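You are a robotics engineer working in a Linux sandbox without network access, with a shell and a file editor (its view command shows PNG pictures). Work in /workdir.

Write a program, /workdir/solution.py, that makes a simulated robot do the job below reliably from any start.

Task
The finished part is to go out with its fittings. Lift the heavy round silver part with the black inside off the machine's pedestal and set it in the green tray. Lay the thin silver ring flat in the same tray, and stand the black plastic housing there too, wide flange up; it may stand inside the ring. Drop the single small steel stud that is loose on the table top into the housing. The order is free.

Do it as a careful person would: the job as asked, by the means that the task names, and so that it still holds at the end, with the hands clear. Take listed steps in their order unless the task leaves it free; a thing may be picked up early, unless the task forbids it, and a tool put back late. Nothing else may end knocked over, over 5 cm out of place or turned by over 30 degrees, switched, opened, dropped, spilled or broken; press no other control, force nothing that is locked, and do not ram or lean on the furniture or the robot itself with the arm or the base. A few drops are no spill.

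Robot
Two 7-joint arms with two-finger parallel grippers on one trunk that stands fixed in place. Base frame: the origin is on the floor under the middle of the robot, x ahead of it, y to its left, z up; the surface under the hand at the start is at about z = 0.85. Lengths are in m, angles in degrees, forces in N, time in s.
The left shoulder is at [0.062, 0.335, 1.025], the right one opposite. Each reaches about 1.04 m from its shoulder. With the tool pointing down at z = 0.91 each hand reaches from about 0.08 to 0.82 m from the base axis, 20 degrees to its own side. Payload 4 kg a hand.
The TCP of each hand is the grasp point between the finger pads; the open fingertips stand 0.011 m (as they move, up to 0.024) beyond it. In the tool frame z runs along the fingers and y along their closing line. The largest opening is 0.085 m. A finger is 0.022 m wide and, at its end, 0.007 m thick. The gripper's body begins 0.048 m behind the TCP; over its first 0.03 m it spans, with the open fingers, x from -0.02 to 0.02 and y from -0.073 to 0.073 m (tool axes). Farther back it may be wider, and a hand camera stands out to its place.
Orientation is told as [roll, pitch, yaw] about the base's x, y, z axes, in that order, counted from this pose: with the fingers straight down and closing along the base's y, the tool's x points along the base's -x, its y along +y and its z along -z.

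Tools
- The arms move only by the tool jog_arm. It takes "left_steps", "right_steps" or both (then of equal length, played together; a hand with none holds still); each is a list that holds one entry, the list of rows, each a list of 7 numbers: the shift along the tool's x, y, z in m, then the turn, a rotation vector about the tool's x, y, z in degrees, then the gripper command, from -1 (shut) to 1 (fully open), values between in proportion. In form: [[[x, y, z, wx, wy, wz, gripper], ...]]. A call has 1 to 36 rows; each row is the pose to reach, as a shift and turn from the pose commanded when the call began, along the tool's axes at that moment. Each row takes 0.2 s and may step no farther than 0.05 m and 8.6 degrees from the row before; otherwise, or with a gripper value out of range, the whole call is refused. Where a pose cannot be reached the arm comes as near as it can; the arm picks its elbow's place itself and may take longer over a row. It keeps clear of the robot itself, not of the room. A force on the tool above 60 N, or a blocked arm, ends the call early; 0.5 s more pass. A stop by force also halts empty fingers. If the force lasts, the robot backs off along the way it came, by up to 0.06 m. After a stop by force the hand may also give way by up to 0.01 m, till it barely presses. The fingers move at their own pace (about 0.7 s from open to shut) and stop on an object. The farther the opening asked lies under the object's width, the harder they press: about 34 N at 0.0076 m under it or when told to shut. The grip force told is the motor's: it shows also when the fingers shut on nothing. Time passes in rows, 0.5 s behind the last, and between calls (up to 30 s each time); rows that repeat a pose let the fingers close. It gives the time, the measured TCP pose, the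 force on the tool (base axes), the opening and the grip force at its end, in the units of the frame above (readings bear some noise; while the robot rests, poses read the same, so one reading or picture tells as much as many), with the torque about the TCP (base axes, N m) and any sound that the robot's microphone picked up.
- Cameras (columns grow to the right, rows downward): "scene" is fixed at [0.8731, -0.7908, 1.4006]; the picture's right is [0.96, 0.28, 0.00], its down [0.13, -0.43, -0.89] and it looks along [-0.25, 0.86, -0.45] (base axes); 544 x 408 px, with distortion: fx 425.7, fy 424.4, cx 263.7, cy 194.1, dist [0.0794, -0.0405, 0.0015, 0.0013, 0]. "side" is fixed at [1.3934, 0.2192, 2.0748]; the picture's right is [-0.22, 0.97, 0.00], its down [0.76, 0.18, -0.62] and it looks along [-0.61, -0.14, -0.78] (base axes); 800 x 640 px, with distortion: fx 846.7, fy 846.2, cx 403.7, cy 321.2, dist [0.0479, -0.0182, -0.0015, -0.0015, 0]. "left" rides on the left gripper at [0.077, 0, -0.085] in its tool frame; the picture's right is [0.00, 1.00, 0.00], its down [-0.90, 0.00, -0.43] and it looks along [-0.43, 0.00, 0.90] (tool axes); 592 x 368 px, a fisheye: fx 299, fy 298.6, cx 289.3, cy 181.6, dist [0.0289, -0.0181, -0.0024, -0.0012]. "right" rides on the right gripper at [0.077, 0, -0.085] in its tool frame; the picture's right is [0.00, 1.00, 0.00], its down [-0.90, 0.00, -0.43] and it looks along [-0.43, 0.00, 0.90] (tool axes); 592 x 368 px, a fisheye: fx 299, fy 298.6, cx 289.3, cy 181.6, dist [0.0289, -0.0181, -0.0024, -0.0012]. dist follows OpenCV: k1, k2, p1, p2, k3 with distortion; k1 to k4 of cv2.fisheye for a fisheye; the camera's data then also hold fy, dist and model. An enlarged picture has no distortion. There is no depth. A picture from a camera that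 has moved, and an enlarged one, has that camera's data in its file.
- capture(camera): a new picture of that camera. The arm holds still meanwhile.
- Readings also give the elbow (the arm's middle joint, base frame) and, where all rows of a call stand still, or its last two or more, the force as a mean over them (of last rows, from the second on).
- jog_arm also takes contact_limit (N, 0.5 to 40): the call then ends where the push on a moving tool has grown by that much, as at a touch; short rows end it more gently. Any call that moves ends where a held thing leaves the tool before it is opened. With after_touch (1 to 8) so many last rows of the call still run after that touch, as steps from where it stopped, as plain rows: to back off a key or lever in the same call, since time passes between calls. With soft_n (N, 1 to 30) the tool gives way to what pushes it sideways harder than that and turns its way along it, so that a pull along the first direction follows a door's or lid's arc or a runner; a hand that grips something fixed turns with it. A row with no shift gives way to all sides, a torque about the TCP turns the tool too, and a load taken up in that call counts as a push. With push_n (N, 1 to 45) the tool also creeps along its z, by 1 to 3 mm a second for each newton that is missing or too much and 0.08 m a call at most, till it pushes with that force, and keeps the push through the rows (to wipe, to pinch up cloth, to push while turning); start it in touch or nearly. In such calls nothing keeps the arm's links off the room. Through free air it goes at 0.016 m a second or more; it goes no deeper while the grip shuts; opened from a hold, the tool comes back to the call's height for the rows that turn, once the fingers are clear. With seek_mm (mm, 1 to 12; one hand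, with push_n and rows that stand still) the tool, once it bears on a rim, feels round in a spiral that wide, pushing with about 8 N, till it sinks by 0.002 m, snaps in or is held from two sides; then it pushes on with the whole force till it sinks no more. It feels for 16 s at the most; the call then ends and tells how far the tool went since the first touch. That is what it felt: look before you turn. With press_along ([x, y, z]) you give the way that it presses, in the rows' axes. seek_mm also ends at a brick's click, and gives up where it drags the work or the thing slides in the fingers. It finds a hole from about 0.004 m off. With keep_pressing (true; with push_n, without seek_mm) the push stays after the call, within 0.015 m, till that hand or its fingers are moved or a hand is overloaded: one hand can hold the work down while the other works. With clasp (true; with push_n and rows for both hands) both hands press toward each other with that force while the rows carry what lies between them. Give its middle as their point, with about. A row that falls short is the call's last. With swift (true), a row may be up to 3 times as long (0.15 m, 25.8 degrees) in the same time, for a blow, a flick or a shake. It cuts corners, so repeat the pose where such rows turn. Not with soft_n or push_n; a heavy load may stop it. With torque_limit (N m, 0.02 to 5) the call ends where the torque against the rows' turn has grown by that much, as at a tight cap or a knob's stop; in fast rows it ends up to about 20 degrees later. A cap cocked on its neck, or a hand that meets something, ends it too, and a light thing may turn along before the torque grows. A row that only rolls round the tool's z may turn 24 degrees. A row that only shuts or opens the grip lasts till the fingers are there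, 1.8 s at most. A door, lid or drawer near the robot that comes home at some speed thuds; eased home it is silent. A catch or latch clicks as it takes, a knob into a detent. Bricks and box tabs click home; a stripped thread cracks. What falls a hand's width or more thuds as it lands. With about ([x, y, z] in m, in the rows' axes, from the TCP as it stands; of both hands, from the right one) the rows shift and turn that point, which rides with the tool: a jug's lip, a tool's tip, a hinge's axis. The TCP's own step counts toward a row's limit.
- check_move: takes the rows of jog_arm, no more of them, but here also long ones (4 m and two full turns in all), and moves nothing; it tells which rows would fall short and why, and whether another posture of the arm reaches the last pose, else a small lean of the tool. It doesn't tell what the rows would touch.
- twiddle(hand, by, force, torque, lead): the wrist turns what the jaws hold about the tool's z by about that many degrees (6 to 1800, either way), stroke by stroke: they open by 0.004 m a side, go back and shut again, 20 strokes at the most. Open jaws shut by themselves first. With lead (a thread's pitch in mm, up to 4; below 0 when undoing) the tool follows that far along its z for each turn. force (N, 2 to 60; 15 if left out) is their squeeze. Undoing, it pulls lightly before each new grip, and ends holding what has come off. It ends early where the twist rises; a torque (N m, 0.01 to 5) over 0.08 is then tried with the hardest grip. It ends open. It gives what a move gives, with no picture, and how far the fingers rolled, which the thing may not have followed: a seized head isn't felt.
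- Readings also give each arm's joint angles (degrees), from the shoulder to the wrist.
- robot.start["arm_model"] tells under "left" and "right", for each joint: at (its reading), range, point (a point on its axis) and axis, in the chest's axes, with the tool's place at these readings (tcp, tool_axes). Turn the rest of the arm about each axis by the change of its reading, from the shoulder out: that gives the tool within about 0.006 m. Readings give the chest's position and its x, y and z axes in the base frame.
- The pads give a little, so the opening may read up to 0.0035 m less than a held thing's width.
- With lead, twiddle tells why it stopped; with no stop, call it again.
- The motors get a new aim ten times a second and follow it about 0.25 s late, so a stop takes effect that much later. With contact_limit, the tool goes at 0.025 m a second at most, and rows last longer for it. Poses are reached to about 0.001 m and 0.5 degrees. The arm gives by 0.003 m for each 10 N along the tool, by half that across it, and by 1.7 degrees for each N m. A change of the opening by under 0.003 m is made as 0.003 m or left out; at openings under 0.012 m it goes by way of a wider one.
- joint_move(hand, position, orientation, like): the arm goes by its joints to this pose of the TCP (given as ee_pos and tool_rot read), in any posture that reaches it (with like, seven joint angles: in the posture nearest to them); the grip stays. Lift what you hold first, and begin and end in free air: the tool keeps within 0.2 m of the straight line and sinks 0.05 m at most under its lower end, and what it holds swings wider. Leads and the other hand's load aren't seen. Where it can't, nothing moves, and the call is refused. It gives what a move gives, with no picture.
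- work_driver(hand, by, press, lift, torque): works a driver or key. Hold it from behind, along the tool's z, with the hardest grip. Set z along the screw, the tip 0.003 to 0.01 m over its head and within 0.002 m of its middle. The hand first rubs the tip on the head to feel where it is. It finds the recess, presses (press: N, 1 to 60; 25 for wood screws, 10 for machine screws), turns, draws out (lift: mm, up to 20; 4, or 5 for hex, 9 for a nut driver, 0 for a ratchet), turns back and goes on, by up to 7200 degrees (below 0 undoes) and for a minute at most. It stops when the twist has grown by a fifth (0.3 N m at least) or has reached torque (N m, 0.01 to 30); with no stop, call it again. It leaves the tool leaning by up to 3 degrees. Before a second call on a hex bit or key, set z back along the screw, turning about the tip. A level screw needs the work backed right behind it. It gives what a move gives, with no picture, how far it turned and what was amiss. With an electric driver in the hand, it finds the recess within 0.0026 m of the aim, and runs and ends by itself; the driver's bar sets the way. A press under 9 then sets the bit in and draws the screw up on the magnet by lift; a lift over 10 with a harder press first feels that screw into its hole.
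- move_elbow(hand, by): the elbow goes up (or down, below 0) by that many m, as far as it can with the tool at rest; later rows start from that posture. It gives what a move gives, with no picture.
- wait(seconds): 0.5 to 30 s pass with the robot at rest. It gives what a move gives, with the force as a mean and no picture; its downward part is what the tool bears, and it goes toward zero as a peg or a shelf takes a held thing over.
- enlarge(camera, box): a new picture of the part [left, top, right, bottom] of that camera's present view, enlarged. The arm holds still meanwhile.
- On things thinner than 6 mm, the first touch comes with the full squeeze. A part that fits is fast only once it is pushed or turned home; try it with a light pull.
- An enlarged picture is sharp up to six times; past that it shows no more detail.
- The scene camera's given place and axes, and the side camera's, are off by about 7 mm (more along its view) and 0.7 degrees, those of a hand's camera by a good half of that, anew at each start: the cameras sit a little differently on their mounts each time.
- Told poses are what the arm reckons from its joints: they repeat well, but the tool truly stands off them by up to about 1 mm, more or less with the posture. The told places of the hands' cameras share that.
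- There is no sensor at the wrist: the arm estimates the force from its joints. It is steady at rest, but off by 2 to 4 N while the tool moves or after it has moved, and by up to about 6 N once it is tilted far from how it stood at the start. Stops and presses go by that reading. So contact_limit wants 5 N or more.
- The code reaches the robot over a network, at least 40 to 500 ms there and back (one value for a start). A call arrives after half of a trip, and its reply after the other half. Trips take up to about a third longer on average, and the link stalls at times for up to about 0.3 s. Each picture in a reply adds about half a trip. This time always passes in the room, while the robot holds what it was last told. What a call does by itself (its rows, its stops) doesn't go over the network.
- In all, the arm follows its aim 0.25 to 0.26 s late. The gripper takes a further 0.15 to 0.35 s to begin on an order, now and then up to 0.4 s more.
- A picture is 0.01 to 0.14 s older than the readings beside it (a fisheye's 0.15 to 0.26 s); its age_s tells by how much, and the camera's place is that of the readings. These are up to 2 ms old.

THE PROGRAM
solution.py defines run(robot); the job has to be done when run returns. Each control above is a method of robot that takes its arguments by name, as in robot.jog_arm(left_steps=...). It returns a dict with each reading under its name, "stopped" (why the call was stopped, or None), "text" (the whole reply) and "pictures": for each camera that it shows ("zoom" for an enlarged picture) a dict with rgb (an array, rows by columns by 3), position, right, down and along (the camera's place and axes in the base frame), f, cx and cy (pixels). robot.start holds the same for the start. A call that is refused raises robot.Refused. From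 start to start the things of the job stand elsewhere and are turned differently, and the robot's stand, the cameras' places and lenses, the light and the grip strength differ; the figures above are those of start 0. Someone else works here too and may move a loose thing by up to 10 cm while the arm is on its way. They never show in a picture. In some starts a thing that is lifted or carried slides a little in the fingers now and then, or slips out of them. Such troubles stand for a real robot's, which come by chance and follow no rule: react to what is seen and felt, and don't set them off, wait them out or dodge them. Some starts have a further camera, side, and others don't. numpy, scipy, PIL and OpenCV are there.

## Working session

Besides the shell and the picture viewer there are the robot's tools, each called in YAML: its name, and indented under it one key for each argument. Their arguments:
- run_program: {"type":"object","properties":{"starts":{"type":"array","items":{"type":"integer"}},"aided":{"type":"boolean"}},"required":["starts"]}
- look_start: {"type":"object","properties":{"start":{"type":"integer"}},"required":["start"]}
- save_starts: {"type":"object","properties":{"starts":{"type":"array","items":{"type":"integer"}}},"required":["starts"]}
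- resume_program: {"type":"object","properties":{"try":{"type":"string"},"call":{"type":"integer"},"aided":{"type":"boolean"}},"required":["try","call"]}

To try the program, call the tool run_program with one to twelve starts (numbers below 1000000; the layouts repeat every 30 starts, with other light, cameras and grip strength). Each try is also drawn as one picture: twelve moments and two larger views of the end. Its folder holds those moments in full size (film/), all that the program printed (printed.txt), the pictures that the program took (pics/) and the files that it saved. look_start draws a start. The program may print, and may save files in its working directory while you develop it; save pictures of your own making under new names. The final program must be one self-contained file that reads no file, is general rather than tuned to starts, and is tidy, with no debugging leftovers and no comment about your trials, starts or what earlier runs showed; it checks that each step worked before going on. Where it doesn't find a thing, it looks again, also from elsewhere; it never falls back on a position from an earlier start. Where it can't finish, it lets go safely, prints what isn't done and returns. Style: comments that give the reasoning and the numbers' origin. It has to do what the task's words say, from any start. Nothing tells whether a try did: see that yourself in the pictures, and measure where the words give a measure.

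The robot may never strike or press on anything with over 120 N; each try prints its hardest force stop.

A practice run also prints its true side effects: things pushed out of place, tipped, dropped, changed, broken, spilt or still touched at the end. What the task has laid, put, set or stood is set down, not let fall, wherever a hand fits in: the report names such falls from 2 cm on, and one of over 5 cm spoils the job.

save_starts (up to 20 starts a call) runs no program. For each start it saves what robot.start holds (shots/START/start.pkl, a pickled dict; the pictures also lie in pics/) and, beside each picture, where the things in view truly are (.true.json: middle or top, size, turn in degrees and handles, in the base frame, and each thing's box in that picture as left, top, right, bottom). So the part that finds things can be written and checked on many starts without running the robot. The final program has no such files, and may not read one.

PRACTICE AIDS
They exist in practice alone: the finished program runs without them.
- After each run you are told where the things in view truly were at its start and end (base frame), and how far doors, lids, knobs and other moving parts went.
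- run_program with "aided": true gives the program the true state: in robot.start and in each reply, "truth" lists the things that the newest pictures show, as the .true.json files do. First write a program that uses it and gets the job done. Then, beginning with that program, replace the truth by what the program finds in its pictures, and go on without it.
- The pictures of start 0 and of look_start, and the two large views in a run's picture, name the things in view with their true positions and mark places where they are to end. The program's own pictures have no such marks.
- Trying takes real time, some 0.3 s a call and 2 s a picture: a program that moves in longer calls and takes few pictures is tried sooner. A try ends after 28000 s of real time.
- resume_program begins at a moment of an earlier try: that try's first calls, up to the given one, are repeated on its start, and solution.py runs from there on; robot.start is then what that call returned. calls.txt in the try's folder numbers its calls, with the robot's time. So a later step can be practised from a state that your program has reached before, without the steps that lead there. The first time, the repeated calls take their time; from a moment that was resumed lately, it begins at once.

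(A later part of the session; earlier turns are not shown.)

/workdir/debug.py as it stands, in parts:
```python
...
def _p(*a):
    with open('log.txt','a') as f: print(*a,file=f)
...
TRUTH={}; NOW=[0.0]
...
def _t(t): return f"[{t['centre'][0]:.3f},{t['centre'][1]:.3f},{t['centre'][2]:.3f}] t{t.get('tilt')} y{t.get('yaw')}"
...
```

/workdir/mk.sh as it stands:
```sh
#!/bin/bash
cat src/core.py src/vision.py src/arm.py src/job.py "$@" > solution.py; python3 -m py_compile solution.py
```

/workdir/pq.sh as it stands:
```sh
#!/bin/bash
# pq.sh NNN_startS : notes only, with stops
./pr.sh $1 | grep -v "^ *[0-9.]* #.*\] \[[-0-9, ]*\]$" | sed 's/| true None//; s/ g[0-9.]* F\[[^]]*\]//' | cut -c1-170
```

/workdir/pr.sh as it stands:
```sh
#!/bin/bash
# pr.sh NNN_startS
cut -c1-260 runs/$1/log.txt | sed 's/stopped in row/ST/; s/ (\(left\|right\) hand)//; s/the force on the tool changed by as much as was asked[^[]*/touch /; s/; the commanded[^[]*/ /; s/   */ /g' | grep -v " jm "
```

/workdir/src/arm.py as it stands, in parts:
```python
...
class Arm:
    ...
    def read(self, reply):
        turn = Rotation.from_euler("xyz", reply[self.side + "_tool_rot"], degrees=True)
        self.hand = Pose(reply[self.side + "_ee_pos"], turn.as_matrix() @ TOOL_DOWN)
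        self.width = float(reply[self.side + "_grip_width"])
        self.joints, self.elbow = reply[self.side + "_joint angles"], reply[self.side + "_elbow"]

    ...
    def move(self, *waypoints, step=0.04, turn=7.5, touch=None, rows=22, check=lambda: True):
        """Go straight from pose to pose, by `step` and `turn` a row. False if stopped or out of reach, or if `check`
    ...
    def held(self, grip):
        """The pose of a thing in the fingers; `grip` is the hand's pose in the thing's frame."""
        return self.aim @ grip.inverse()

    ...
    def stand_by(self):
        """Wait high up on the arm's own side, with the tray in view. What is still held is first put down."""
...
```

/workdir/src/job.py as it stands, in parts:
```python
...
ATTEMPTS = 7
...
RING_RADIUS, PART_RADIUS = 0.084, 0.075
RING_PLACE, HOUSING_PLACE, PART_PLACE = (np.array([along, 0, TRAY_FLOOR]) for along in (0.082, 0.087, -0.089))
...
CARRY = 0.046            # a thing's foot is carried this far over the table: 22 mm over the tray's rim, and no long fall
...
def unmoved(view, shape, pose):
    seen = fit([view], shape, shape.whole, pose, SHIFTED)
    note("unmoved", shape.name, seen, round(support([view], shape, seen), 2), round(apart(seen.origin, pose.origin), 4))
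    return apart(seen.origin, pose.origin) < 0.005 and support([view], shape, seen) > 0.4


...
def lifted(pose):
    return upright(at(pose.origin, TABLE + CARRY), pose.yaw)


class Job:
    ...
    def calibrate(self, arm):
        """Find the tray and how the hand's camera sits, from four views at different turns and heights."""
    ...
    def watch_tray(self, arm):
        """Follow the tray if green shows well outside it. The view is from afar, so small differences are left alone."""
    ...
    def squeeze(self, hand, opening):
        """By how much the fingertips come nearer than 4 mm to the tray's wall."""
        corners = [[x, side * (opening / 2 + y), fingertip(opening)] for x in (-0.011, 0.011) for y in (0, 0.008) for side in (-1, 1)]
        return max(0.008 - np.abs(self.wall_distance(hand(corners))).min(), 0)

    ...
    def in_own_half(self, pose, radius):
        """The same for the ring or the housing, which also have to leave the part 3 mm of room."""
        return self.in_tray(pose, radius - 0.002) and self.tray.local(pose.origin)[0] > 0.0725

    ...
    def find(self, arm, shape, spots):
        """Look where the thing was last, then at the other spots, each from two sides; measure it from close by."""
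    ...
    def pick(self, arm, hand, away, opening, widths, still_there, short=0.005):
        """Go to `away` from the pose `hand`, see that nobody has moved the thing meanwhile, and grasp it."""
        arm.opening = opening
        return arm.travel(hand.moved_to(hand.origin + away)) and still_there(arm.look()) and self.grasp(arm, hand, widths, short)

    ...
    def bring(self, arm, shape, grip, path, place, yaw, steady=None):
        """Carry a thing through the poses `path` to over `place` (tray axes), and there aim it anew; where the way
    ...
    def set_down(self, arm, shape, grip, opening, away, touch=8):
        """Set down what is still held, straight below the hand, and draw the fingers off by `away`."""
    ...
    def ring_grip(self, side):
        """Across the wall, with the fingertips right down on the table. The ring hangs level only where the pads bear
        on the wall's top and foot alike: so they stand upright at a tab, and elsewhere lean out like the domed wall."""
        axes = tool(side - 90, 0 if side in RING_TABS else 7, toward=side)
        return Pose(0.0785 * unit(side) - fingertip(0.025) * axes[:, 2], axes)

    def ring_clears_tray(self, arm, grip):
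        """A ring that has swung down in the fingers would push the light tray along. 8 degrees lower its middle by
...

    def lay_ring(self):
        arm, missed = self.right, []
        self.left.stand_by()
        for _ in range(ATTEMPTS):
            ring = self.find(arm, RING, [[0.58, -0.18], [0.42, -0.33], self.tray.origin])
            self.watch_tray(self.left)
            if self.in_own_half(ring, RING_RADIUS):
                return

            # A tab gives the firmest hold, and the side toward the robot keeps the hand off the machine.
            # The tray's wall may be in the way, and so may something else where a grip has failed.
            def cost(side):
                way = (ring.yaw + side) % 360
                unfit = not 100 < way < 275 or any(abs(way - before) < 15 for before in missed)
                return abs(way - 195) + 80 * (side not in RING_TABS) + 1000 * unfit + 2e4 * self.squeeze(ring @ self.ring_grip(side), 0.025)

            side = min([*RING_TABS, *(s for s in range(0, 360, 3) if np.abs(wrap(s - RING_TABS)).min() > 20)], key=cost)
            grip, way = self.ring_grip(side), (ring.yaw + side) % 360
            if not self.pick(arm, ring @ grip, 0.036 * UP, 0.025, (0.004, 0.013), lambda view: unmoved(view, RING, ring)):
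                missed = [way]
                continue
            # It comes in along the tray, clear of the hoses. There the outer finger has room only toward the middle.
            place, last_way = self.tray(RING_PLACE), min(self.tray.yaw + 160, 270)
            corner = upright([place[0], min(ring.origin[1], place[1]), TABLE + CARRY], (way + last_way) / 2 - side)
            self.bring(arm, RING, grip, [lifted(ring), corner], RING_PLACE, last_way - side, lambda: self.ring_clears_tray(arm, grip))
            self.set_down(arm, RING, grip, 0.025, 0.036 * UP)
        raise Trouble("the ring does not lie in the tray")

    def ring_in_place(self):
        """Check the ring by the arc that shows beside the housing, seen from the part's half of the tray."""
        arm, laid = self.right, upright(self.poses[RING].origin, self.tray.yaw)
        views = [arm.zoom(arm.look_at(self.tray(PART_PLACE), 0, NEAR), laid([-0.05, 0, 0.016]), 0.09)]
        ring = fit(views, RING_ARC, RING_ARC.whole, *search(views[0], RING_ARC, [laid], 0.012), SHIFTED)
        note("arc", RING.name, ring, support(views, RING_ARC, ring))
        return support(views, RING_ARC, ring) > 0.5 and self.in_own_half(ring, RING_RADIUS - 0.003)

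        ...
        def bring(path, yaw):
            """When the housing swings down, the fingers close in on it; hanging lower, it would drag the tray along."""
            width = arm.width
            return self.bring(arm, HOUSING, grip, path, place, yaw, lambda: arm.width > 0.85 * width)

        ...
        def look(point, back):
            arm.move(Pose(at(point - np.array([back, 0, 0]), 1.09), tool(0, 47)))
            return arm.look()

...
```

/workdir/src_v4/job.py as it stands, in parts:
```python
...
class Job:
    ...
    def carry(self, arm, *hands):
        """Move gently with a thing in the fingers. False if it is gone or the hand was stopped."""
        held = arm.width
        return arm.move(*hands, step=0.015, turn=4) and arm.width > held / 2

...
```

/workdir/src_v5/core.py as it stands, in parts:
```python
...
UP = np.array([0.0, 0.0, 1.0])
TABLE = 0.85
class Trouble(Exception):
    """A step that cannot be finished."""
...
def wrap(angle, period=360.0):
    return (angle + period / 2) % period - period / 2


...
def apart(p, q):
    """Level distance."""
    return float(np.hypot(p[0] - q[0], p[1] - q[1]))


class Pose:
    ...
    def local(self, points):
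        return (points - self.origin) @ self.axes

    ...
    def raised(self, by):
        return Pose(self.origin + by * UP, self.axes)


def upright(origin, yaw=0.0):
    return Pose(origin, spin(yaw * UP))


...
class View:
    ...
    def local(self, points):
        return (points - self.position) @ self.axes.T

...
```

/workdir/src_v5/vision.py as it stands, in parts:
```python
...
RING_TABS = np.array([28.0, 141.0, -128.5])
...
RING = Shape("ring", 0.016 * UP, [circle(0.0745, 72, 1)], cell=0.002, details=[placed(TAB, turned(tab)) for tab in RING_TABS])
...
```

run_program:
  starts: [21,101,17,95,14,15,23,27,36,100]
  aided: true

```text
start 21: the program ran to its end; ended at 173 s after 143 calls; force stops 0; side effects: none; picture: runs/046_start21/film.png
truly, at the start (base frame, m): round part middle [0.93, -0.135, 0.992], turned -90.0 degrees; outfeed tray top [0.43, 0.0, 0.854], turned -90.0 degrees; bezel ring middle [0.644, -0.193, 0.865], turned 6.0 degrees; plastic housing middle [0.316, 0.337, 0.9], turned -85.0 degrees; spare stud middle [0.454, -0.326, 0.86], turned -24.0 degrees; outfeed tray middle [0.43, 0.0, 0.862], turned -90.0 degrees
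truly, at the end (base frame, m): round part middle [0.93, -0.135, 0.992], turned -90.0 degrees; outfeed tray top [0.43, 0.0, 0.854], turned -90.0 degrees; bezel ring middle [0.431, 0.08, 0.869], turned 19.0 degrees; plastic housing middle [0.316, 0.337, 0.9], turned -85.0 degrees; spare stud middle [0.454, -0.326, 0.86], turned -24.0 degrees
truly, parts that move: third chain link turns from -4 (shut) to 46 (open) degrees: 44.4 at the start, 44.4 to 44.4 on the way, 44.4 at the end; fourth chain link turns from -4 (shut) to 46 (open) degrees: 45.6 at the start, 45.6 to 45.6 on the way, 45.6 at the end; second chain link turns from -4 (shut) to 46 (open) degrees: -1.7 at the start, -1.7 to -1.7 on the way, -1.7 at the end; fifth chain link turns from -4 (shut) to 46 (open) degrees: 45.6 at the start, 45.6 to 45.6 on the way, 45.6 at the end; first chain link turns from -4 (shut) to 46 (open) degrees: 1.5 at the start, 1.5 to 1.5 on the way, 1.5 at the end; sixth chain link turns from -4 (shut) to 46 (open) degrees: 44.5 at the start, 44.5 to 44.5 on the way, 44.5 at the end; seventh chain link turns from -4 (shut) to 46 (open) degrees: -0 at the start, -0 to -0 on the way, -0 at the end; eighth chain link turns from -4 (shut) to 46 (open) degrees: 0 at the start, 0 to 0 on the way, 0 at the end

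start 101: the program ran to its end; ended at 127 s after 114 calls; force stops 0; side effects: none; picture: runs/046_start101/film.png
truly, at the start (base frame, m): round part middle [0.93, -0.135, 0.992], turned -90.0 degrees; outfeed tray top [0.344, 0.0, 0.854], turned -90.0 degrees; bezel ring middle [0.599, -0.228, 0.865], turned -88.0 degrees; plastic housing middle [0.476, 0.289, 0.9], turned 171.0 degrees; spare stud middle [0.421, -0.49, 0.86], turned 159.0 degrees; outfeed tray middle [0.344, 0.0, 0.862], turned -90.0 degrees
truly, at the end (base frame, m): round part middle [0.93, -0.135, 0.992], turned -90.0 degrees; outfeed tray top [0.344, 0.0, 0.854], turned -90.0 degrees; bezel ring middle [0.342, 0.083, 0.869], turned 20.0 degrees; plastic housing middle [0.476, 0.289, 0.9], turned 171.0 degrees; spare stud middle [0.421, -0.49, 0.86], turned 159.0 degrees
truly, parts that move: third chain link turns from -4 (shut) to 46 (open) degrees: 44.4 at the start, 44.4 to 44.4 on the way, 44.4 at the end; fourth chain link turns from -4 (shut) to 46 (open) degrees: 45.6 at the start, 45.6 to 45.6 on the way, 45.6 at the end; second chain link turns from -4 (shut) to 46 (open) degrees: -1.7 at the start, -1.7 to -1.7 on the way, -1.7 at the end; fifth chain link turns from -4 (shut) to 46 (open) degrees: 45.6 at the start, 45.6 to 45.6 on the way, 45.6 at the end; first chain link turns from -4 (shut) to 46 (open) degrees: 1.5 at the start, 1.5 to 1.5 on the way, 1.5 at the end; sixth chain link turns from -4 (shut) to 46 (open) degrees: 44.5 at the start, 44.5 to 44.5 on the way, 44.5 at the end; seventh chain link turns from -4 (shut) to 46 (open) degrees: -0 at the start, -0 to -0 on the way, -0 at the end; ninth chain link turns from -4 (shut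) to 46 (open) degrees: 0 at the start, 0 to 0 on the way, 0 at the end

start 17: the program ran to its end; ended at 216 s after 141 calls; force stops 0; side effects: none; picture: runs/046_start17/film.png
truly, at the start (base frame, m): round part middle [0.93, -0.134, 0.992], turned -90.0 degrees; outfeed tray top [0.331, 0.0, 0.854], turned -90.0 degrees; bezel ring middle [0.577, -0.275, 0.865], turned -94.0 degrees; plastic housing middle [0.361, 0.355, 0.9], turned 84.0 degrees; spare stud middle [0.447, -0.246, 0.86], turned 122.0 degrees; outfeed tray middle [0.331, 0.0, 0.862], turned -90.0 degrees
truly, at the end (base frame, m): round part middle [0.93, -0.134, 0.992], turned -90.0 degrees; outfeed tray top [0.331, 0.0, 0.854], turned -90.0 degrees; bezel ring middle [0.334, 0.083, 0.869], turned -40.0 degrees; plastic housing middle [0.361, 0.355, 0.9], turned 84.0 degrees; spare stud middle [0.447, -0.246, 0.86], turned 122.0 degrees
truly, parts that move: third chain link turns from -4 (shut) to 46 (open) degrees: 44.4 at the start, 44.4 to 44.4 on the way, 44.4 at the end; fourth chain link turns from -4 (shut) to 46 (open) degrees: 45.6 at the start, 45.6 to 45.6 on the way, 45.6 at the end; second chain link turns from -4 (shut) to 46 (open) degrees: -1.7 at the start, -1.7 to -1.7 on the way, -1.7 at the end; fifth chain link turns from -4 (shut) to 46 (open) degrees: 45.6 at the start, 45.6 to 45.6 on the way, 45.6 at the end; first chain link turns from -4 (shut) to 46 (open) degrees: 1.5 at the start, 1.5 to 1.5 on the way, 1.5 at the end; sixth chain link turns from -4 (shut) to 46 (open) degrees: 44.5 at the start, 44.5 to 44.5 on the way, 44.5 at the end; ninth chain link turns from -4 (shut) to 46 (open) degrees: 0 at the start, 0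 to 0 on the way, 0 at the end; last chain link turns from -4 (shut) to 46 (open) degrees: -0 at the start, -0 to -0 on the way, -0 at the end

start 95: the program ran to its end; ended at 136 s after 117 calls; force stops 0; side effects: none; picture: runs/046_start95/film.png
truly, at the start (base frame, m): round part middle [0.93, -0.135, 0.992], turned -90.0 degrees; outfeed tray top [0.399, 0.0, 0.854], turned -90.0 degrees; bezel ring middle [0.628, -0.25, 0.865], turned 175.0 degrees; plastic housing middle [0.368, 0.355, 0.9], turned -86.0 degrees; spare stud middle [0.276, -0.227, 0.86], turned -45.0 degrees; outfeed tray middle [0.399, 0.0, 0.862], turned -90.0 degrees
truly, at the end (base frame, m): round part middle [0.93, -0.135, 0.992], turned -90.0 degrees; outfeed tray top [0.399, 0.0, 0.854], turned -90.0 degrees; bezel ring middle [0.402, 0.081, 0.869], turned -140.0 degrees; plastic housing middle [0.368, 0.355, 0.9], turned -86.0 degrees; spare stud middle [0.276, -0.227, 0.86], turned -45.0 degrees
truly, parts that move: third chain link turns from -4 (shut) to 46 (open) degrees: 44.4 at the start, 44.4 to 44.4 on the way, 44.4 at the end; fourth chain link turns from -4 (shut) to 46 (open) degrees: 45.6 at the start, 45.6 to 45.6 on the way, 45.6 at the end; second chain link turns from -4 (shut) to 46 (open) degrees: -1.7 at the start, -1.7 to -1.7 on the way, -1.7 at the end; fifth chain link turns from -4 (shut) to 46 (open) degrees: 45.6 at the start, 45.6 to 45.6 on the way, 45.6 at the end; first chain link turns from -4 (shut) to 46 (open) degrees: 1.5 at the start, 1.5 to 1.5 on the way, 1.5 at the end; sixth chain link turns from -4 (shut) to 46 (open) degrees: 44.5 at the start, 44.5 to 44.5 on the way, 44.5 at the end; seventh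 chain link turns from -4 (shut) to 46 (open) degrees: -0 at the start, -0 to -0 on the way, -0 at the end; eighth chain link turns from -4 (shut) to 46 (open) degrees: 0 at the start, 0 to 0 on the way, 0 at the end

start 14: the program ran to its end; ended at 212 s after 142 calls; force stops 0; side effects: none; picture: runs/046_start14/film.png
truly, at the start (base frame, m): round part middle [0.93, -0.085, 0.992], turned -90.0 degrees; outfeed tray top [0.343, 0.05, 0.854], turned -90.0 degrees; bezel ring middle [0.557, -0.223, 0.865], turned 91.0 degrees; plastic housing middle [0.399, 0.364, 0.9], turned -5.0 degrees; spare stud middle [0.274, -0.347, 0.86], turned 30.0 degrees; outfeed tray middle [0.343, 0.05, 0.862], turned -90.0 degrees
truly, at the end (base frame, m): round part middle [0.93, -0.085, 0.992], turned -90.0 degrees; outfeed tray top [0.343, 0.05, 0.854], turned -90.0 degrees; bezel ring middle [0.342, 0.133, 0.869], turned 109.0 degrees; plastic housing middle [0.399, 0.364, 0.9], turned -5.0 degrees; spare stud middle [0.274, -0.347, 0.86], turned 30.0 degrees; outfeed tray middle [0.343, 0.05, 0.862], turned -90.0 degrees
truly, parts that move: third chain link turns from -4 (shut) to 46 (open) degrees: 44.4 at the start, 44.4 to 44.4 on the way, 44.4 at the end; fourth chain link turns from -4 (shut) to 46 (open) degrees: 45.6 at the start, 45.6 to 45.6 on the way, 45.6 at the end; second chain link turns from -4 (shut) to 46 (open) degrees: -1.7 at the start, -1.7 to -1.7 on the way, -1.7 at the end; fifth chain link turns from -4 (shut) to 46 (open) degrees: 45.6 at the start, 45.6 to 45.6 on the way, 45.6 at the end; first chain link turns from -4 (shut) to 46 (open) degrees: 1.5 at the start, 1.5 to 1.5 on the way, 1.5 at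 the end; sixth chain link turns from -4 (shut) to 46 (open) degrees: 44.5 at the start, 44.5 to 44.5 on the way, 44.5 at the end; seventh chain link turns from -4 (shut) to 46 (open) degrees: -0 at the start, -0 to -0 on the way, -0 at the end; ninth chain link turns from -4 (shut) to 46 (open) degrees: 0 at the start, 0 to 0 on the way, 0 at the end

start 15: the program ran to its end; ended at 169 s after 118 calls; force stops 0; side effects: none; picture: runs/046_start15/film.png
truly, at the start (base frame, m): round part middle [0.93, -0.085, 0.992], turned -90.0 degrees; outfeed tray top [0.322, 0.05, 0.854], turned -90.0 degrees; bezel ring middle [0.641, -0.11, 0.865], turned 95.0 degrees; plastic housing middle [0.415, 0.375, 0.9], turned -2.0 degrees; spare stud middle [0.26, -0.361, 0.86], turned 136.0 degrees; outfeed tray middle [0.322, 0.05, 0.862], turned -90.0 degrees
truly, at the end (base frame, m): round part middle [0.93, -0.085, 0.992], turned -90.0 degrees; outfeed tray top [0.322, 0.05, 0.854], turned -90.0 degrees; bezel ring middle [0.322, 0.132, 0.869], turned 110.0 degrees; plastic housing middle [0.415, 0.375, 0.9], turned -2.0 degrees; spare stud middle [0.26, -0.361, 0.86], turned 136.0 degrees; outfeed tray middle [0.322, 0.05, 0.862], turned -90.0 degrees
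truly, parts that move: third chain link turns from -4 (shut) to 46 (open) degrees: 44.4 at the start, 44.4 to 44.4 on the way, 44.4 at the end; fourth chain link turns from -4 (shut) to 46 (open) degrees: 45.6 at the start, 45.6 to 45.6 on the way, 45.6 at the end; second chain link turns from -4 (shut) to 46 (open) degrees: -1.7 at the start, -1.7 to -1.7 on the way, -1.7 at the end; fifth chain link turns from -4 (shut) to 46 (open) degrees: 45.6 at the start, 45.6 to 45.6 on the way, 45.6 at the end; first chain link turns from -4 (shut) to 46 (open) degrees: 1.5 at the start, 1.5 to 1.5 on the way, 1.5 at the end; twelfth chain link turns from -4 (shut) to 46 (open) degrees: -0 at the start, -0 to -0 on the way, -0 at the end; last chain link turns from -4 (shut) to 46 (open) degrees: -0 at the start, -0 to -0 on the way, -0 at the end; eleventh chain link turns from -4 (shut) to 46 (open) degrees: -0 at the start, -0 to -0 on the way, -0 at the end

start 23: the program ran to its end; ended at 166 s after 128 calls; force stops 0; side effects: none; picture: runs/046_start23/film.png
truly, at the start (base frame, m): round part middle [0.93, -0.135, 0.992], turned -90.0 degrees; outfeed tray top [0.406, 0.0, 0.854], turned -90.0 degrees; bezel ring middle [0.636, -0.12, 0.865], turned -90.0 degrees; plastic housing middle [0.466, 0.31, 0.9], turned 99.0 degrees; spare stud middle [0.454, -0.231, 0.86], turned -54.0 degrees; outfeed tray middle [0.406, 0.0, 0.862], turned -90.0 degrees
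truly, at the end (base frame, m): round part middle [0.93, -0.135, 0.992], turned -90.0 degrees; outfeed tray top [0.406, 0.0, 0.854], turned -90.0 degrees; bezel ring middle [0.409, 0.081, 0.869], turned -37.0 degrees; plastic housing middle [0.466, 0.31, 0.9], turned 99.0 degrees; spare stud middle [0.454, -0.231, 0.86], turned -54.0 degrees
truly, parts that move: third chain link turns from -4 (shut) to 46 (open) degrees: 44.4 at the start, 44.4 to 44.4 on the way, 44.4 at the end; fourth chain link turns from -4 (shut) to 46 (open) degrees: 45.6 at the start, 45.6 to 45.6 on the way, 45.6 at the end; second chain link turns from -4 (shut) to 46 (open) degrees: -1.7 at the start, -1.7 to -1.7 on the way, -1.7 at the end; fifth chain link turns from -4 (shut) to 46 (open) degrees: 45.6 at the start, 45.6 to 45.6 on the way, 45.6 at the end; first chain link turns from -4 (shut) to 46 (open) degrees: 1.5 at the start, 1.5 to 1.5 on the way, 1.5 at the end; sixth chain link turns from -4 (shut) to 46 (open) degrees: 44.5 at the start, 44.5 to 44.5 on the way, 44.5 at the end; seventh chain link turns from -4 (shut) to 46 (open) degrees: -0 at the start, -0 to -0 on the way, -0 at the end; eighth chain link turns from -4 (shut) to 46 (open) degrees: 0 at the start, 0 to 0 on the way, 0 at the end

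start 27: the program ran to its end; ended at 129 s after 110 calls; force stops 0; side effects: none; picture: runs/046_start27/film.png
truly, at the start (base frame, m): round part middle [0.93, -0.085, 0.992], turned -90.0 degrees; outfeed tray top [0.437, 0.05, 0.854], turned -90.0 degrees; bezel ring middle [0.665, -0.07, 0.865], turned -90.0 degrees; plastic housing middle [0.373, 0.336, 0.9], turned -170.0 degrees; spare stud middle [0.366, -0.299, 0.86], turned -73.0 degrees; outfeed tray middle [0.437, 0.05, 0.862], turned -90.0 degrees
truly, at the end (base frame, m): round part middle [0.93, -0.085, 0.992], turned -90.0 degrees; outfeed tray top [0.437, 0.05, 0.854], turned -90.0 degrees; bezel ring middle [0.435, 0.133, 0.869], turned 19.0 degrees; plastic housing middle [0.373, 0.336, 0.9], turned -170.0 degrees; spare stud middle [0.366, -0.299, 0.86], turned -73.0 degrees
truly, parts that move: third chain link turns from -4 (shut) to 46 (open) degrees: 44.4 at the start, 44.4 to 44.4 on the way, 44.4 at the end; fourth chain link turns from -4 (shut) to 46 (open) degrees: 45.6 at the start, 45.6 to 45.6 on the way, 45.6 at the end; second chain link turns from -4 (shut) to 46 (open) degrees: -1.7 at the start, -1.7 to -1.7 on the way, -1.7 at the end; fifth chain link turns from -4 (shut) to 46 (open) degrees: 45.6 at the start, 45.6 to 45.6 on the way, 45.6 at the end; first chain link turns from -4 (shut) to 46 (open) degrees: 1.5 at the start, 1.5 to 1.5 on the way, 1.5 at the end; sixth chain link turns from -4 (shut) to 46 (open) degrees: 44.5 at the start, 44.5 to 44.5 on the way, 44.5 at the end; seventh chain link turns from -4 (shut) to 46 (open) degrees: -0 at the start, -0 to -0 on the way, -0 at the end; eighth chain link turns from -4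 (shut) to 46 (open) degrees: 0 at the start, 0 to 0 on the way, 0 at the end

start 36: the program ran to its end; ended at 157 s after 110 calls; force stops 0; side effects: none; picture: runs/046_start36/film.png
truly, at the start (base frame, m): round part middle [0.93, -0.085, 0.992], turned -90.0 degrees; outfeed tray top [0.408, 0.05, 0.854], turned -90.0 degrees; bezel ring middle [0.638, -0.07, 0.865], turned -90.0 degrees; plastic housing middle [0.432, 0.37, 0.9], turned 178.0 degrees; spare stud middle [0.433, -0.328, 0.86], turned 56.0 degrees; outfeed tray middle [0.408, 0.05, 0.862], turned -90.0 degrees
truly, at the end (base frame, m): round part middle [0.93, -0.085, 0.992], turned -90.0 degrees; outfeed tray top [0.408, 0.05, 0.854], turned -90.0 degrees; bezel ring middle [0.405, 0.132, 0.869], turned 20.0 degrees; plastic housing middle [0.432, 0.37, 0.9], turned 178.0 degrees; spare stud middle [0.433, -0.328, 0.86], turned 56.0 degrees; outfeed tray middle [0.408, 0.05, 0.862], turned -90.0 degrees
truly, parts that move: third chain link turns from -4 (shut) to 46 (open) degrees: 44.4 at the start, 44.4 to 44.4 on the way, 44.4 at the end; fourth chain link turns from -4 (shut) to 46 (open) degrees: 45.6 at the start, 45.6 to 45.6 on the way, 45.6 at the end; second chain link turns from -4 (shut) to 46 (open) degrees: -1.7 at the start, -1.7 to -1.7 on the way, -1.7 at the end; fifth chain link turns from -4 (shut) to 46 (open) degrees: 45.6 at the start, 45.6 to 45.6 on the way, 45.6 at the end; first chain link turns from -4 (shut) to 46 (open) degrees: 1.5 at the start, 1.5 to 1.5 on the way, 1.5 at the end; sixth chain link turns from -4 (shut) to 46 (open) degrees: 44.5 at the start, 44.5 to 44.5 on the way, 44.5 at the end; seventh chain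 link turns from -4 (shut) to 46 (open) degrees: -0 at the start, -0 to -0 on the way, -0 at the end; eighth chain link turns from -4 (shut) to 46 (open) degrees: 0 at the start, 0 to 0 on the way, 0 at the end

start 100: the program ran to its end; ended at 136 s after 114 calls; force stops 0; side effects: none; picture: runs/046_start100/film.png
truly, at the start (base frame, m): round part middle [0.98, -0.084, 0.992], turned -90.0 degrees; outfeed tray top [0.359, 0.05, 0.854], turned -90.0 degrees; bezel ring middle [0.627, -0.115, 0.865], turned -6.0 degrees; plastic housing middle [0.387, 0.376, 0.9], turned 178.0 degrees; spare stud middle [0.543, -0.351, 0.86], turned -24.0 degrees; outfeed tray middle [0.359, 0.05, 0.862], turned -90.0 degrees
truly, at the end (base frame, m): round part middle [0.98, -0.084, 0.992], turned -90.0 degrees; outfeed tray top [0.359, 0.05, 0.854], turned -90.0 degrees; bezel ring middle [0.358, 0.134, 0.869], turned 20.0 degrees; plastic housing middle [0.387, 0.376, 0.9], turned 178.0 degrees; spare stud middle [0.543, -0.351, 0.86], turned -24.0 degrees; outfeed tray middle [0.359, 0.05, 0.862], turned -90.0 degrees
truly, parts that move: third chain link turns from -4 (shut) to 46 (open) degrees: 44.4 at the start, 44.4 to 44.4 on the way, 44.4 at the end; fourth chain link turns from -4 (shut) to 46 (open) degrees: 45.6 at the start, 45.6 to 45.6 on the way, 45.6 at the end; second chain link turns from -4 (shut) to 46 (open) degrees: -1.7 at the start, -1.7 to -1.7 on the way, -1.7 at the end; fifth chain link turns from -4 (shut) to 46 (open) degrees: 45.6 at the start, 45.6 to 45.6 on the way, 45.6 at the end; first chain link turns from -4 (shut) to 46 (open) degrees: 1.5 at the start, 1.5 to 1.5 on the way, 1.5 at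 the end; last chain link turns from -4 (shut) to 46 (open) degrees: -0 at the start, -0 to -0 on the way, -0 at the end; twelfth chain link turns from -4 (shut) to 46 (open) degrees: -0 at the start, -0 to -0 on the way, -0 at the end; tenth chain link turns from -4 (shut) to 46 (open) degrees: 0 at the start, 0 to 0 on the way, 0 at the end
```

```bash
cd /workdir && for s in 21 101 17 95 14 15 23 27 36 100; do echo "== $s: $(./pq.sh 046_start$s | grep -v calib | sed -E 's/.*droop ring: .* y[-0-9.]+ ([-0-9.e]+) ([0-9.]+) \| true .* t([0-9.]+) .*/\1 \2 \3/' | awk '{ if (NF==3) printf "%.0f/%.1f/t%.0f ", $1*1000,$2*1000,$3; else if ($2=="measured") printf "\n  M "; else if ($2 ~ /^#/) printf "\n   [%s] ", substr($0,1,150); else if ($2=="unmoved") printf "U " }')"; done
```

```text
== 21: 
  M U 2/9.4/t1 
   [ 55.1 #41 r [ 0.5977 -0.2592 0.9211] [-0.1, 0.2, -32.7] w0.0 ST 2: the held thing left the tool [-4, 39, -21, 76, 14, 67, 130]] 
   [ 55.8 #42 r [ 0.5977 -0.2592 0.921 ] [-0.1, 0.2, -32.7] w0.0 ST 1: the held thing left the tool [-4, 40, -21, 76, 14, 67, 130]] 
  M U 4/9.4/t1 4/9.4/t1 4/9.4/t1 4/9.4/t1 4/9.4/t1 4/9.4/t1 4/9.4/t1 4/9.4/t1 2/9.4/t1 4/9.4/t1 0/9.4/t1 4/9.4/t1 4/9.4/t1 4/9.4/t1 4/9.4/t1 4/9.4/t1 2/9.4/t1 4/9.4/t1 
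  M 
== 101: 
  M U 0/9.2/t0 1/9.2/t0 -0/9.2/t0 0/9.2/t0 0/9.2/t0 -0/9.2/t0 0/9.2/t0 0/9.2/t0 0/9.2/t1 0/9.2/t0 -0/9.2/t0 0/9.2/t0 0/9.2/t0 0/9.2/t0 0/9.2/t0 -0/9.2/t0 0/9.2/t0 
  M 
== 17: 
  M U 
  M U 4/7.6/t1 2/7.6/t1 2/7.6/t1 4/7.6/t1 2/7.6/t1 3/7.6/t0 0/7.6/t0 3/7.6/t0 3/7.6/t0 3/7.6/t1 -0/7.6/t1 4/7.6/t1 0/7.6/t1 2/7.6/t1 4/7.6/t0 -0/7.6/t0 2/7.6/t0 2/7.6/t0 
  M 
== 95: 
  M U 0/9.2/t0 0/9.2/t1 -0/9.2/t0 -0/9.2/t0 0/9.2/t1 0/9.2/t0 0/9.2/t0 -0/9.2/t1 0/9.2/t0 0/9.2/t0 0/9.2/t1 0/9.2/t0 0/9.2/t0 0/9.2/t0 0/9.2/t0 -0/9.2/t0 -0/9.2/t0 0/9.2/t1 
  M 
== 14: 
  M U 
   [ 63.8 #38 r [ 0.5089 -0.2845 0.921 ] [-0.2, 0.0, -37.7] w0.0 ST 2: the held thing left the tool [-8, 28, -20, 96, 11, 58, 126]] 
  M U -2/10.5/t3 -2/10.5/t3 -2/10.5/t3 -2/10.5/t3 -2/10.5/t3 -2/10.5/t3 -2/10.5/t3 -2/10.5/t3 -2/10.5/t3 -4/10.5/t3 -4/10.5/t3 -2/10.5/t3 -2/10.5/t3 -2/10.5/t3 -2/10.5/t3 -2/10.5/t3 -1/10.5/t3 -1/10.5/t3 
   [ 176.0 #123 r [0.3151 0.0579 0.8791] [0.0, 0.1, -20.0] w0.0105 ST 11: touch [35, 36, -34, 96, 24, 55, 83]] 
  M 
== 15: 
  M U -0/10.9/t1 0/10.9/t1 -0/10.9/t1 0/10.9/t1 0/10.9/t1 -0/10.9/t1 0/10.9/t1 -0/10.9/t1 0/10.9/t1 -0/10.9/t1 4/10.5/t1 4/10.5/t1 4/10.5/t0 2/10.5/t0 4/10.5/t0 4/10.5/t0 
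   [ 135.9 #99 r [0.2943 0.0582 0.8819] [0.3, 0.0, -20.1] w0.0105 ST 11: touch [49, 31, -14, 99, 9, 51, 93]] 
  M 
== 23: 
  M U 
  M U 0/7.6/t5 1/7.6/t5 0/7.6/t5 -2/7.6/t5 -6/7.6/t5 -4/7.6/t5 -4/7.6/t5 -6/7.6/t5 6/7.6/t5 -6/7.6/t5 8/7.6/t5 -5/7.6/t5 -6/7.6/t5 -6/7.6/t5 -4/7.6/t5 2/7.6/t5 9/7.6/t5 
  M 
== 27: 
  M U 0/9.2/t1 0/9.2/t1 -0/9.2/t1 0/9.2/t1 -0/9.2/t0 0/9.2/t1 -0/9.2/t1 0/9.2/t1 0/9.2/t1 0/9.2/t1 -0/9.2/t1 0/9.2/t1 0/9.2/t1 0/9.2/t1 0/9.2/t1 0/9.2/t1 
  M 
== 36: 
  M U 0/9.3/t0 -0/9.3/t1 -0/9.3/t0 0/9.3/t1 0/9.3/t1 0/9.3/t1 0/9.3/t1 -0/9.3/t1 0/9.3/t1 0/9.3/t1 0/9.3/t1 0/9.3/t1 0/9.3/t1 1/9.3/t1 2/9.3/t1 0/9.3/t1 
  M 
== 100: 
  M U 0/9.1/t0 0/9.1/t0 0/9.1/t1 0/9.1/t1 -0/9.1/t0 -0/9.1/t0 -0/9.1/t0 0/9.1/t1 -0/9.1/t0 0/9.1/t1 0/9.1/t1 0/9.1/t1 2/9.1/t0 2/9.1/t1 0/9.1/t1 -0/9.1/t1 0/9.1/t1 
  M 
```

```bash
cd /workdir && python3 - <<'E'
j=open('src/job.py').read()
old=j[j.index("    def lay_ring(self"):j.index("    def ring_in_place(self")]
new='''    def ring_side(self, ring, missed):
        """Where to take the ring. A tab gives the firmest hold, and the side toward the robot keeps the hand off the
        machine. The tray's wall may be in the way, and so may something else at the places where grips have `missed`."""

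        def cost(side):
            way, hand = (ring.yaw + side) % 360, ring @ self.ring_grip(side)
            unfit = not 100 < way < 275 or any(apart(hand.origin, place) < 0.02 for place in missed)
            return abs(way - 195) + 80 * (side not in RING_TABS) + 1000 * unfit + 2e4 * self.squeeze(hand, 0.025)

        return min([*RING_TABS, *(side for side in range(0, 360, 3) if np.abs(wrap(side - RING_TABS)).min() > 20)], key=cost)

    def lay_ring(self):
        arm, missed = self.right, []
        self.left.stand_by()
        for _ in range(ATTEMPTS):
            ring = self.find(arm, RING, [[0.58, -0.18], [0.42, -0.33], self.tray.origin])
            self.watch_tray(self.left)
            if self.in_own_half(ring, RING_RADIUS):
                return
            side = self.ring_side(ring, missed)
            grip = self.ring_grip(side)
            if not self.pick(arm, ring @ grip, 0.036 * UP, 0.025, (0.004, 0.013), lambda view: unmoved(view, RING, ring)):
                missed.append(ring(grip.origin))
                continue
            # It comes in along the tray, clear of the hoses. There the outer finger has room only toward the middle.
            place, first, last = self.tray(RING_PLACE), (ring.yaw + side) % 360, min(self.tray.yaw + 160, 270)
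            corner = upright([place[0], min(ring.origin[1], place[1]), TABLE + CARRY], (first + last) / 2 - side)
            self.bring(arm, RING, grip, [lifted(ring), corner], RING_PLACE, last - side, lambda: self.ring_clears_tray(arm, grip))
            self.set_down(arm, RING, grip, 0.025, 0.036 * UP)
        raise Trouble("the ring does not lie in the tray")

'''
j=j.replace(old,new)
open('src/job.py','w').write(j)
E
cat > x14.py <<'E'

def _run(robot):
    job=Job(robot); arm=job.right
    job.calibrate(job.right)
    rng=np.random.default_rng(int(robot.start['left_ee_pos'][0]*1e4))
    real=job.ring_clears_tray; state={}
    def patched(arm,grip):
        y=job.tray.local(arm.held(grip).origin)[0]
        if state['at'] is not None and y>state['at']:
            state['at']=None; _p('=== jerk at',round(y,3)); up=arm.aim; w=arm.width
            for d in (0.07,0.1,0.14,0.148,0.148,0.148):
                row=[*arm.aim.local(arm.aim.origin+d*UP).tolist(),0,0,0,-1]
                arm.read(robot.jog_arm(right_steps=[[row,row]],swift=True)); arm.aim=arm.aim.raised(d)
                arm.look(); t=TRUTH['bezel ring']['tilt']; _p('   jerk',d,t,arm.width)
                arm.move(up,step=0.015)
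                if t>9 or arm.width<0.003: break
            return True   # it is noticed one leg later
        return real(arm,grip)
    job.ring_clears_tray=patched
    for at_ in rng.permutation([-0.27,-0.2,-0.13,-0.05]):
        state['at']=at_+rng.uniform(-0.02,0.02)
        try: job.lay_ring()
        except Trouble as t: print(t); _p('TROUBLE',t); break
        _p('=== laid; tray',_t(TRUTH['outfeed tray']))
        ring=job.poses[RING]; side=job.ring_side(ring,[]); grip=job.ring_grip(side)
        if job.pick(arm,ring@grip,0.036*UP,0.025,(0.004,0.013),lambda v:True):
            arm.carry(lifted(ring)@grip,upright([ring.origin[0],-0.25,TABLE+CARRY],ring.yaw)@grip,upright([0.56,-0.27,TABLE+CARRY],rng.uniform(130,260)-side)@grip)
            job.set_down(arm,RING,grip,0.025,0.036*UP)
    arm.stand_by()
E
./mk.sh debug.py x14.py
```

```text
(no output)
```

run_program:
  starts: [21,101,95,100]
  aided: true

```text
start 21: the program ran to its end; ended at 391 s after 291 calls; force stops 0; side effects: none; picture: runs/047_start21/film.png
truly, at the start (base frame, m): round part middle [0.93, -0.135, 0.992], turned -90.0 degrees; outfeed tray top [0.43, 0.0, 0.854], turned -90.0 degrees; bezel ring middle [0.644, -0.193, 0.865], turned 6.0 degrees; plastic housing middle [0.316, 0.337, 0.9], turned -85.0 degrees; spare stud middle [0.454, -0.326, 0.86], turned -24.0 degrees; outfeed tray middle [0.43, 0.0, 0.862], turned -90.0 degrees
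truly, at the end (base frame, m): round part middle [0.93, -0.135, 0.992], turned -90.0 degrees; outfeed tray top [0.43, 0.0, 0.854], turned -90.0 degrees; bezel ring middle [0.431, -0.069, 0.869], turned 17.0 degrees; plastic housing middle [0.316, 0.337, 0.9], turned -85.0 degrees; spare stud middle [0.454, -0.326, 0.86], turned -24.0 degrees
truly, parts that move: third chain link turns from -4 (shut) to 46 (open) degrees: 44.4 at the start, 44.4 to 44.4 on the way, 44.4 at the end; fourth chain link turns from -4 (shut) to 46 (open) degrees: 45.6 at the start, 45.6 to 45.6 on the way, 45.6 at the end; second chain link turns from -4 (shut) to 46 (open) degrees: -1.7 at the start, -1.7 to -1.7 on the way, -1.7 at the end; fifth chain link turns from -4 (shut) to 46 (open) degrees: 45.6 at the start, 45.6 to 45.6 on the way, 45.6 at the end; first chain link turns from -4 (shut) to 46 (open) degrees: 1.5 at the start, 1.5 to 1.5 on the way, 1.5 at the end; sixth chain link turns from -4 (shut) to 46 (open) degrees: 44.5 at the start, 44.5 to 44.5 on the way, 44.5 at the end; seventh chain link turns from -4 (shut) to 46 (open) degrees: -0 at the start, -0 to -0 on the way, -0 at the end; eighth chain link turns from -4 (shut) to 46 (open) degrees: 0 at the start, 0 to 0 on the way, 0 at the end
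the ring does not lie in the tray

start 101: the program ran to its end; ended at 770 s after 630 calls; force stops 0; side effects: none; picture: runs/047_start101/film.png
truly, at the start (base frame, m): round part middle [0.93, -0.135, 0.992], turned -90.0 degrees; outfeed tray top [0.344, 0.0, 0.854], turned -90.0 degrees; bezel ring middle [0.599, -0.228, 0.865], turned -88.0 degrees; plastic housing middle [0.476, 0.289, 0.9], turned 171.0 degrees; spare stud middle [0.421, -0.49, 0.86], turned 159.0 degrees; outfeed tray middle [0.344, 0.0, 0.862], turned -90.0 degrees
truly, at the end (base frame, m): round part middle [0.93, -0.135, 0.992], turned -90.0 degrees; outfeed tray top [0.344, 0.0, 0.854], turned -90.0 degrees; bezel ring middle [0.56, -0.271, 0.865], turned 18.0 degrees; plastic housing middle [0.476, 0.289, 0.9], turned 171.0 degrees; spare stud middle [0.421, -0.49, 0.86], turned 159.0 degrees
truly, parts that move: third chain link turns from -4 (shut) to 46 (open) degrees: 44.4 at the start, 44.4 to 44.4 on the way, 44.4 at the end; fourth chain link turns from -4 (shut) to 46 (open) degrees: 45.6 at the start, 45.6 to 45.6 on the way, 45.6 at the end; second chain link turns from -4 (shut) to 46 (open) degrees: -1.7 at the start, -1.7 to -1.7 on the way, -1.7 at the end; fifth chain link turns from -4 (shut) to 46 (open) degrees: 45.6 at the start, 45.6 to 45.6 on the way, 45.6 at the end; first chain link turns from -4 (shut) to 46 (open) degrees: 1.5 at the start, 1.5 to 1.5 on the way, 1.5 at the end; sixth chain link turns from -4 (shut) to 46 (open) degrees: 44.5 at the start, 44.5 to 44.5 on the way, 44.5 at the end; seventh chain link turns from -4 (shut) to 46 (open) degrees: -0 at the start, -0 to -0 on the way, -0 at the end;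 ninth chain link turns from -4 (shut) to 46 (open) degrees: 0 at the start, 0 to 0 on the way, 0 at the end

start 95: the program ran to its end; ended at 935 s after 717 calls; force stops 0; side effects: none; picture: runs/047_start95/film.png
truly, at the start (base frame, m): round part middle [0.93, -0.135, 0.992], turned -90.0 degrees; outfeed tray top [0.399, 0.0, 0.854], turned -90.0 degrees; bezel ring middle [0.628, -0.25, 0.865], turned 175.0 degrees; plastic housing middle [0.368, 0.355, 0.9], turned -86.0 degrees; spare stud middle [0.276, -0.227, 0.86], turned -45.0 degrees; outfeed tray middle [0.399, 0.0, 0.862], turned -90.0 degrees
truly, at the end (base frame, m): round part middle [0.93, -0.135, 0.992], turned -90.0 degrees; outfeed tray top [0.399, 0.0, 0.854], turned -90.0 degrees; bezel ring middle [0.56, -0.272, 0.865], turned 102.0 degrees; plastic housing middle [0.368, 0.355, 0.9], turned -86.0 degrees; spare stud middle [0.276, -0.227, 0.86], turned -45.0 degrees
truly, parts that move: third chain link turns from -4 (shut) to 46 (open) degrees: 44.4 at the start, 44.4 to 44.4 on the way, 44.4 at the end; fourth chain link turns from -4 (shut) to 46 (open) degrees: 45.6 at the start, 45.6 to 45.6 on the way, 45.6 at the end; second chain link turns from -4 (shut) to 46 (open) degrees: -1.7 at the start, -1.7 to -1.7 on the way, -1.7 at the end; fifth chain link turns from -4 (shut) to 46 (open) degrees: 45.6 at the start, 45.6 to 45.6 on the way, 45.6 at the end; first chain link turns from -4 (shut) to 46 (open) degrees: 1.5 at the start, 1.5 to 1.5 on the way, 1.5 at the end; sixth chain link turns from -4 (shut) to 46 (open) degrees: 44.5 at the start, 44.5 to 44.5 on the way, 44.5 at the end; seventh chain link turns from -4 (shut)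 to 46 (open) degrees: -0 at the start, -0 to -0 on the way, -0 at the end; eighth chain link turns from -4 (shut) to 46 (open) degrees: 0 at the start, 0 to 0 on the way, 0 at the end

start 100: the program ran to its end; ended at 714 s after 581 calls; force stops 0; side effects: none; picture: runs/047_start100/film.png
truly, at the start (base frame, m): round part middle [0.98, -0.084, 0.992], turned -90.0 degrees; outfeed tray top [0.359, 0.05, 0.854], turned -90.0 degrees; bezel ring middle [0.627, -0.115, 0.865], turned -6.0 degrees; plastic housing middle [0.387, 0.376, 0.9], turned 178.0 degrees; spare stud middle [0.543, -0.351, 0.86], turned -24.0 degrees; outfeed tray middle [0.359, 0.05, 0.862], turned -90.0 degrees
truly, at the end (base frame, m): round part middle [0.98, -0.084, 0.992], turned -90.0 degrees; outfeed tray top [0.359, 0.05, 0.854], turned -90.0 degrees; bezel ring middle [0.36, 0.134, 0.869], turned 19.0 degrees; plastic housing middle [0.387, 0.376, 0.9], turned 178.0 degrees; spare stud middle [0.566, -0.391, 0.856], turned -98.0 degrees; outfeed tray middle [0.359, 0.05, 0.862], turned -90.0 degrees
truly, parts that move: third chain link turns from -4 (shut) to 46 (open) degrees: 44.4 at the start, 44.4 to 44.4 on the way, 44.4 at the end; fourth chain link turns from -4 (shut) to 46 (open) degrees: 45.6 at the start, 45.6 to 45.6 on the way, 45.6 at the end; second chain link turns from -4 (shut) to 46 (open) degrees: -1.7 at the start, -1.7 to -1.7 on the way, -1.7 at the end; fifth chain link turns from -4 (shut) to 46 (open) degrees: 45.6 at the start, 45.6 to 45.6 on the way, 45.6 at the end; first chain link turns from -4 (shut) to 46 (open) degrees: 1.5 at the start, 1.5 to 1.5 on the way, 1.5 at the end; twelfth chain link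 turns from -4 (shut) to 46 (open) degrees: -0 at the start, -0 to -0 on the way, -0 at the end; last chain link turns from -4 (shut) to 46 (open) degrees: -0 at the start, -0 to -0 on the way, -0 at the end; tenth chain link turns from -4 (shut) to 46 (open) degrees: 0 at the start, 0 to 0 on the way, 0 at the end
```

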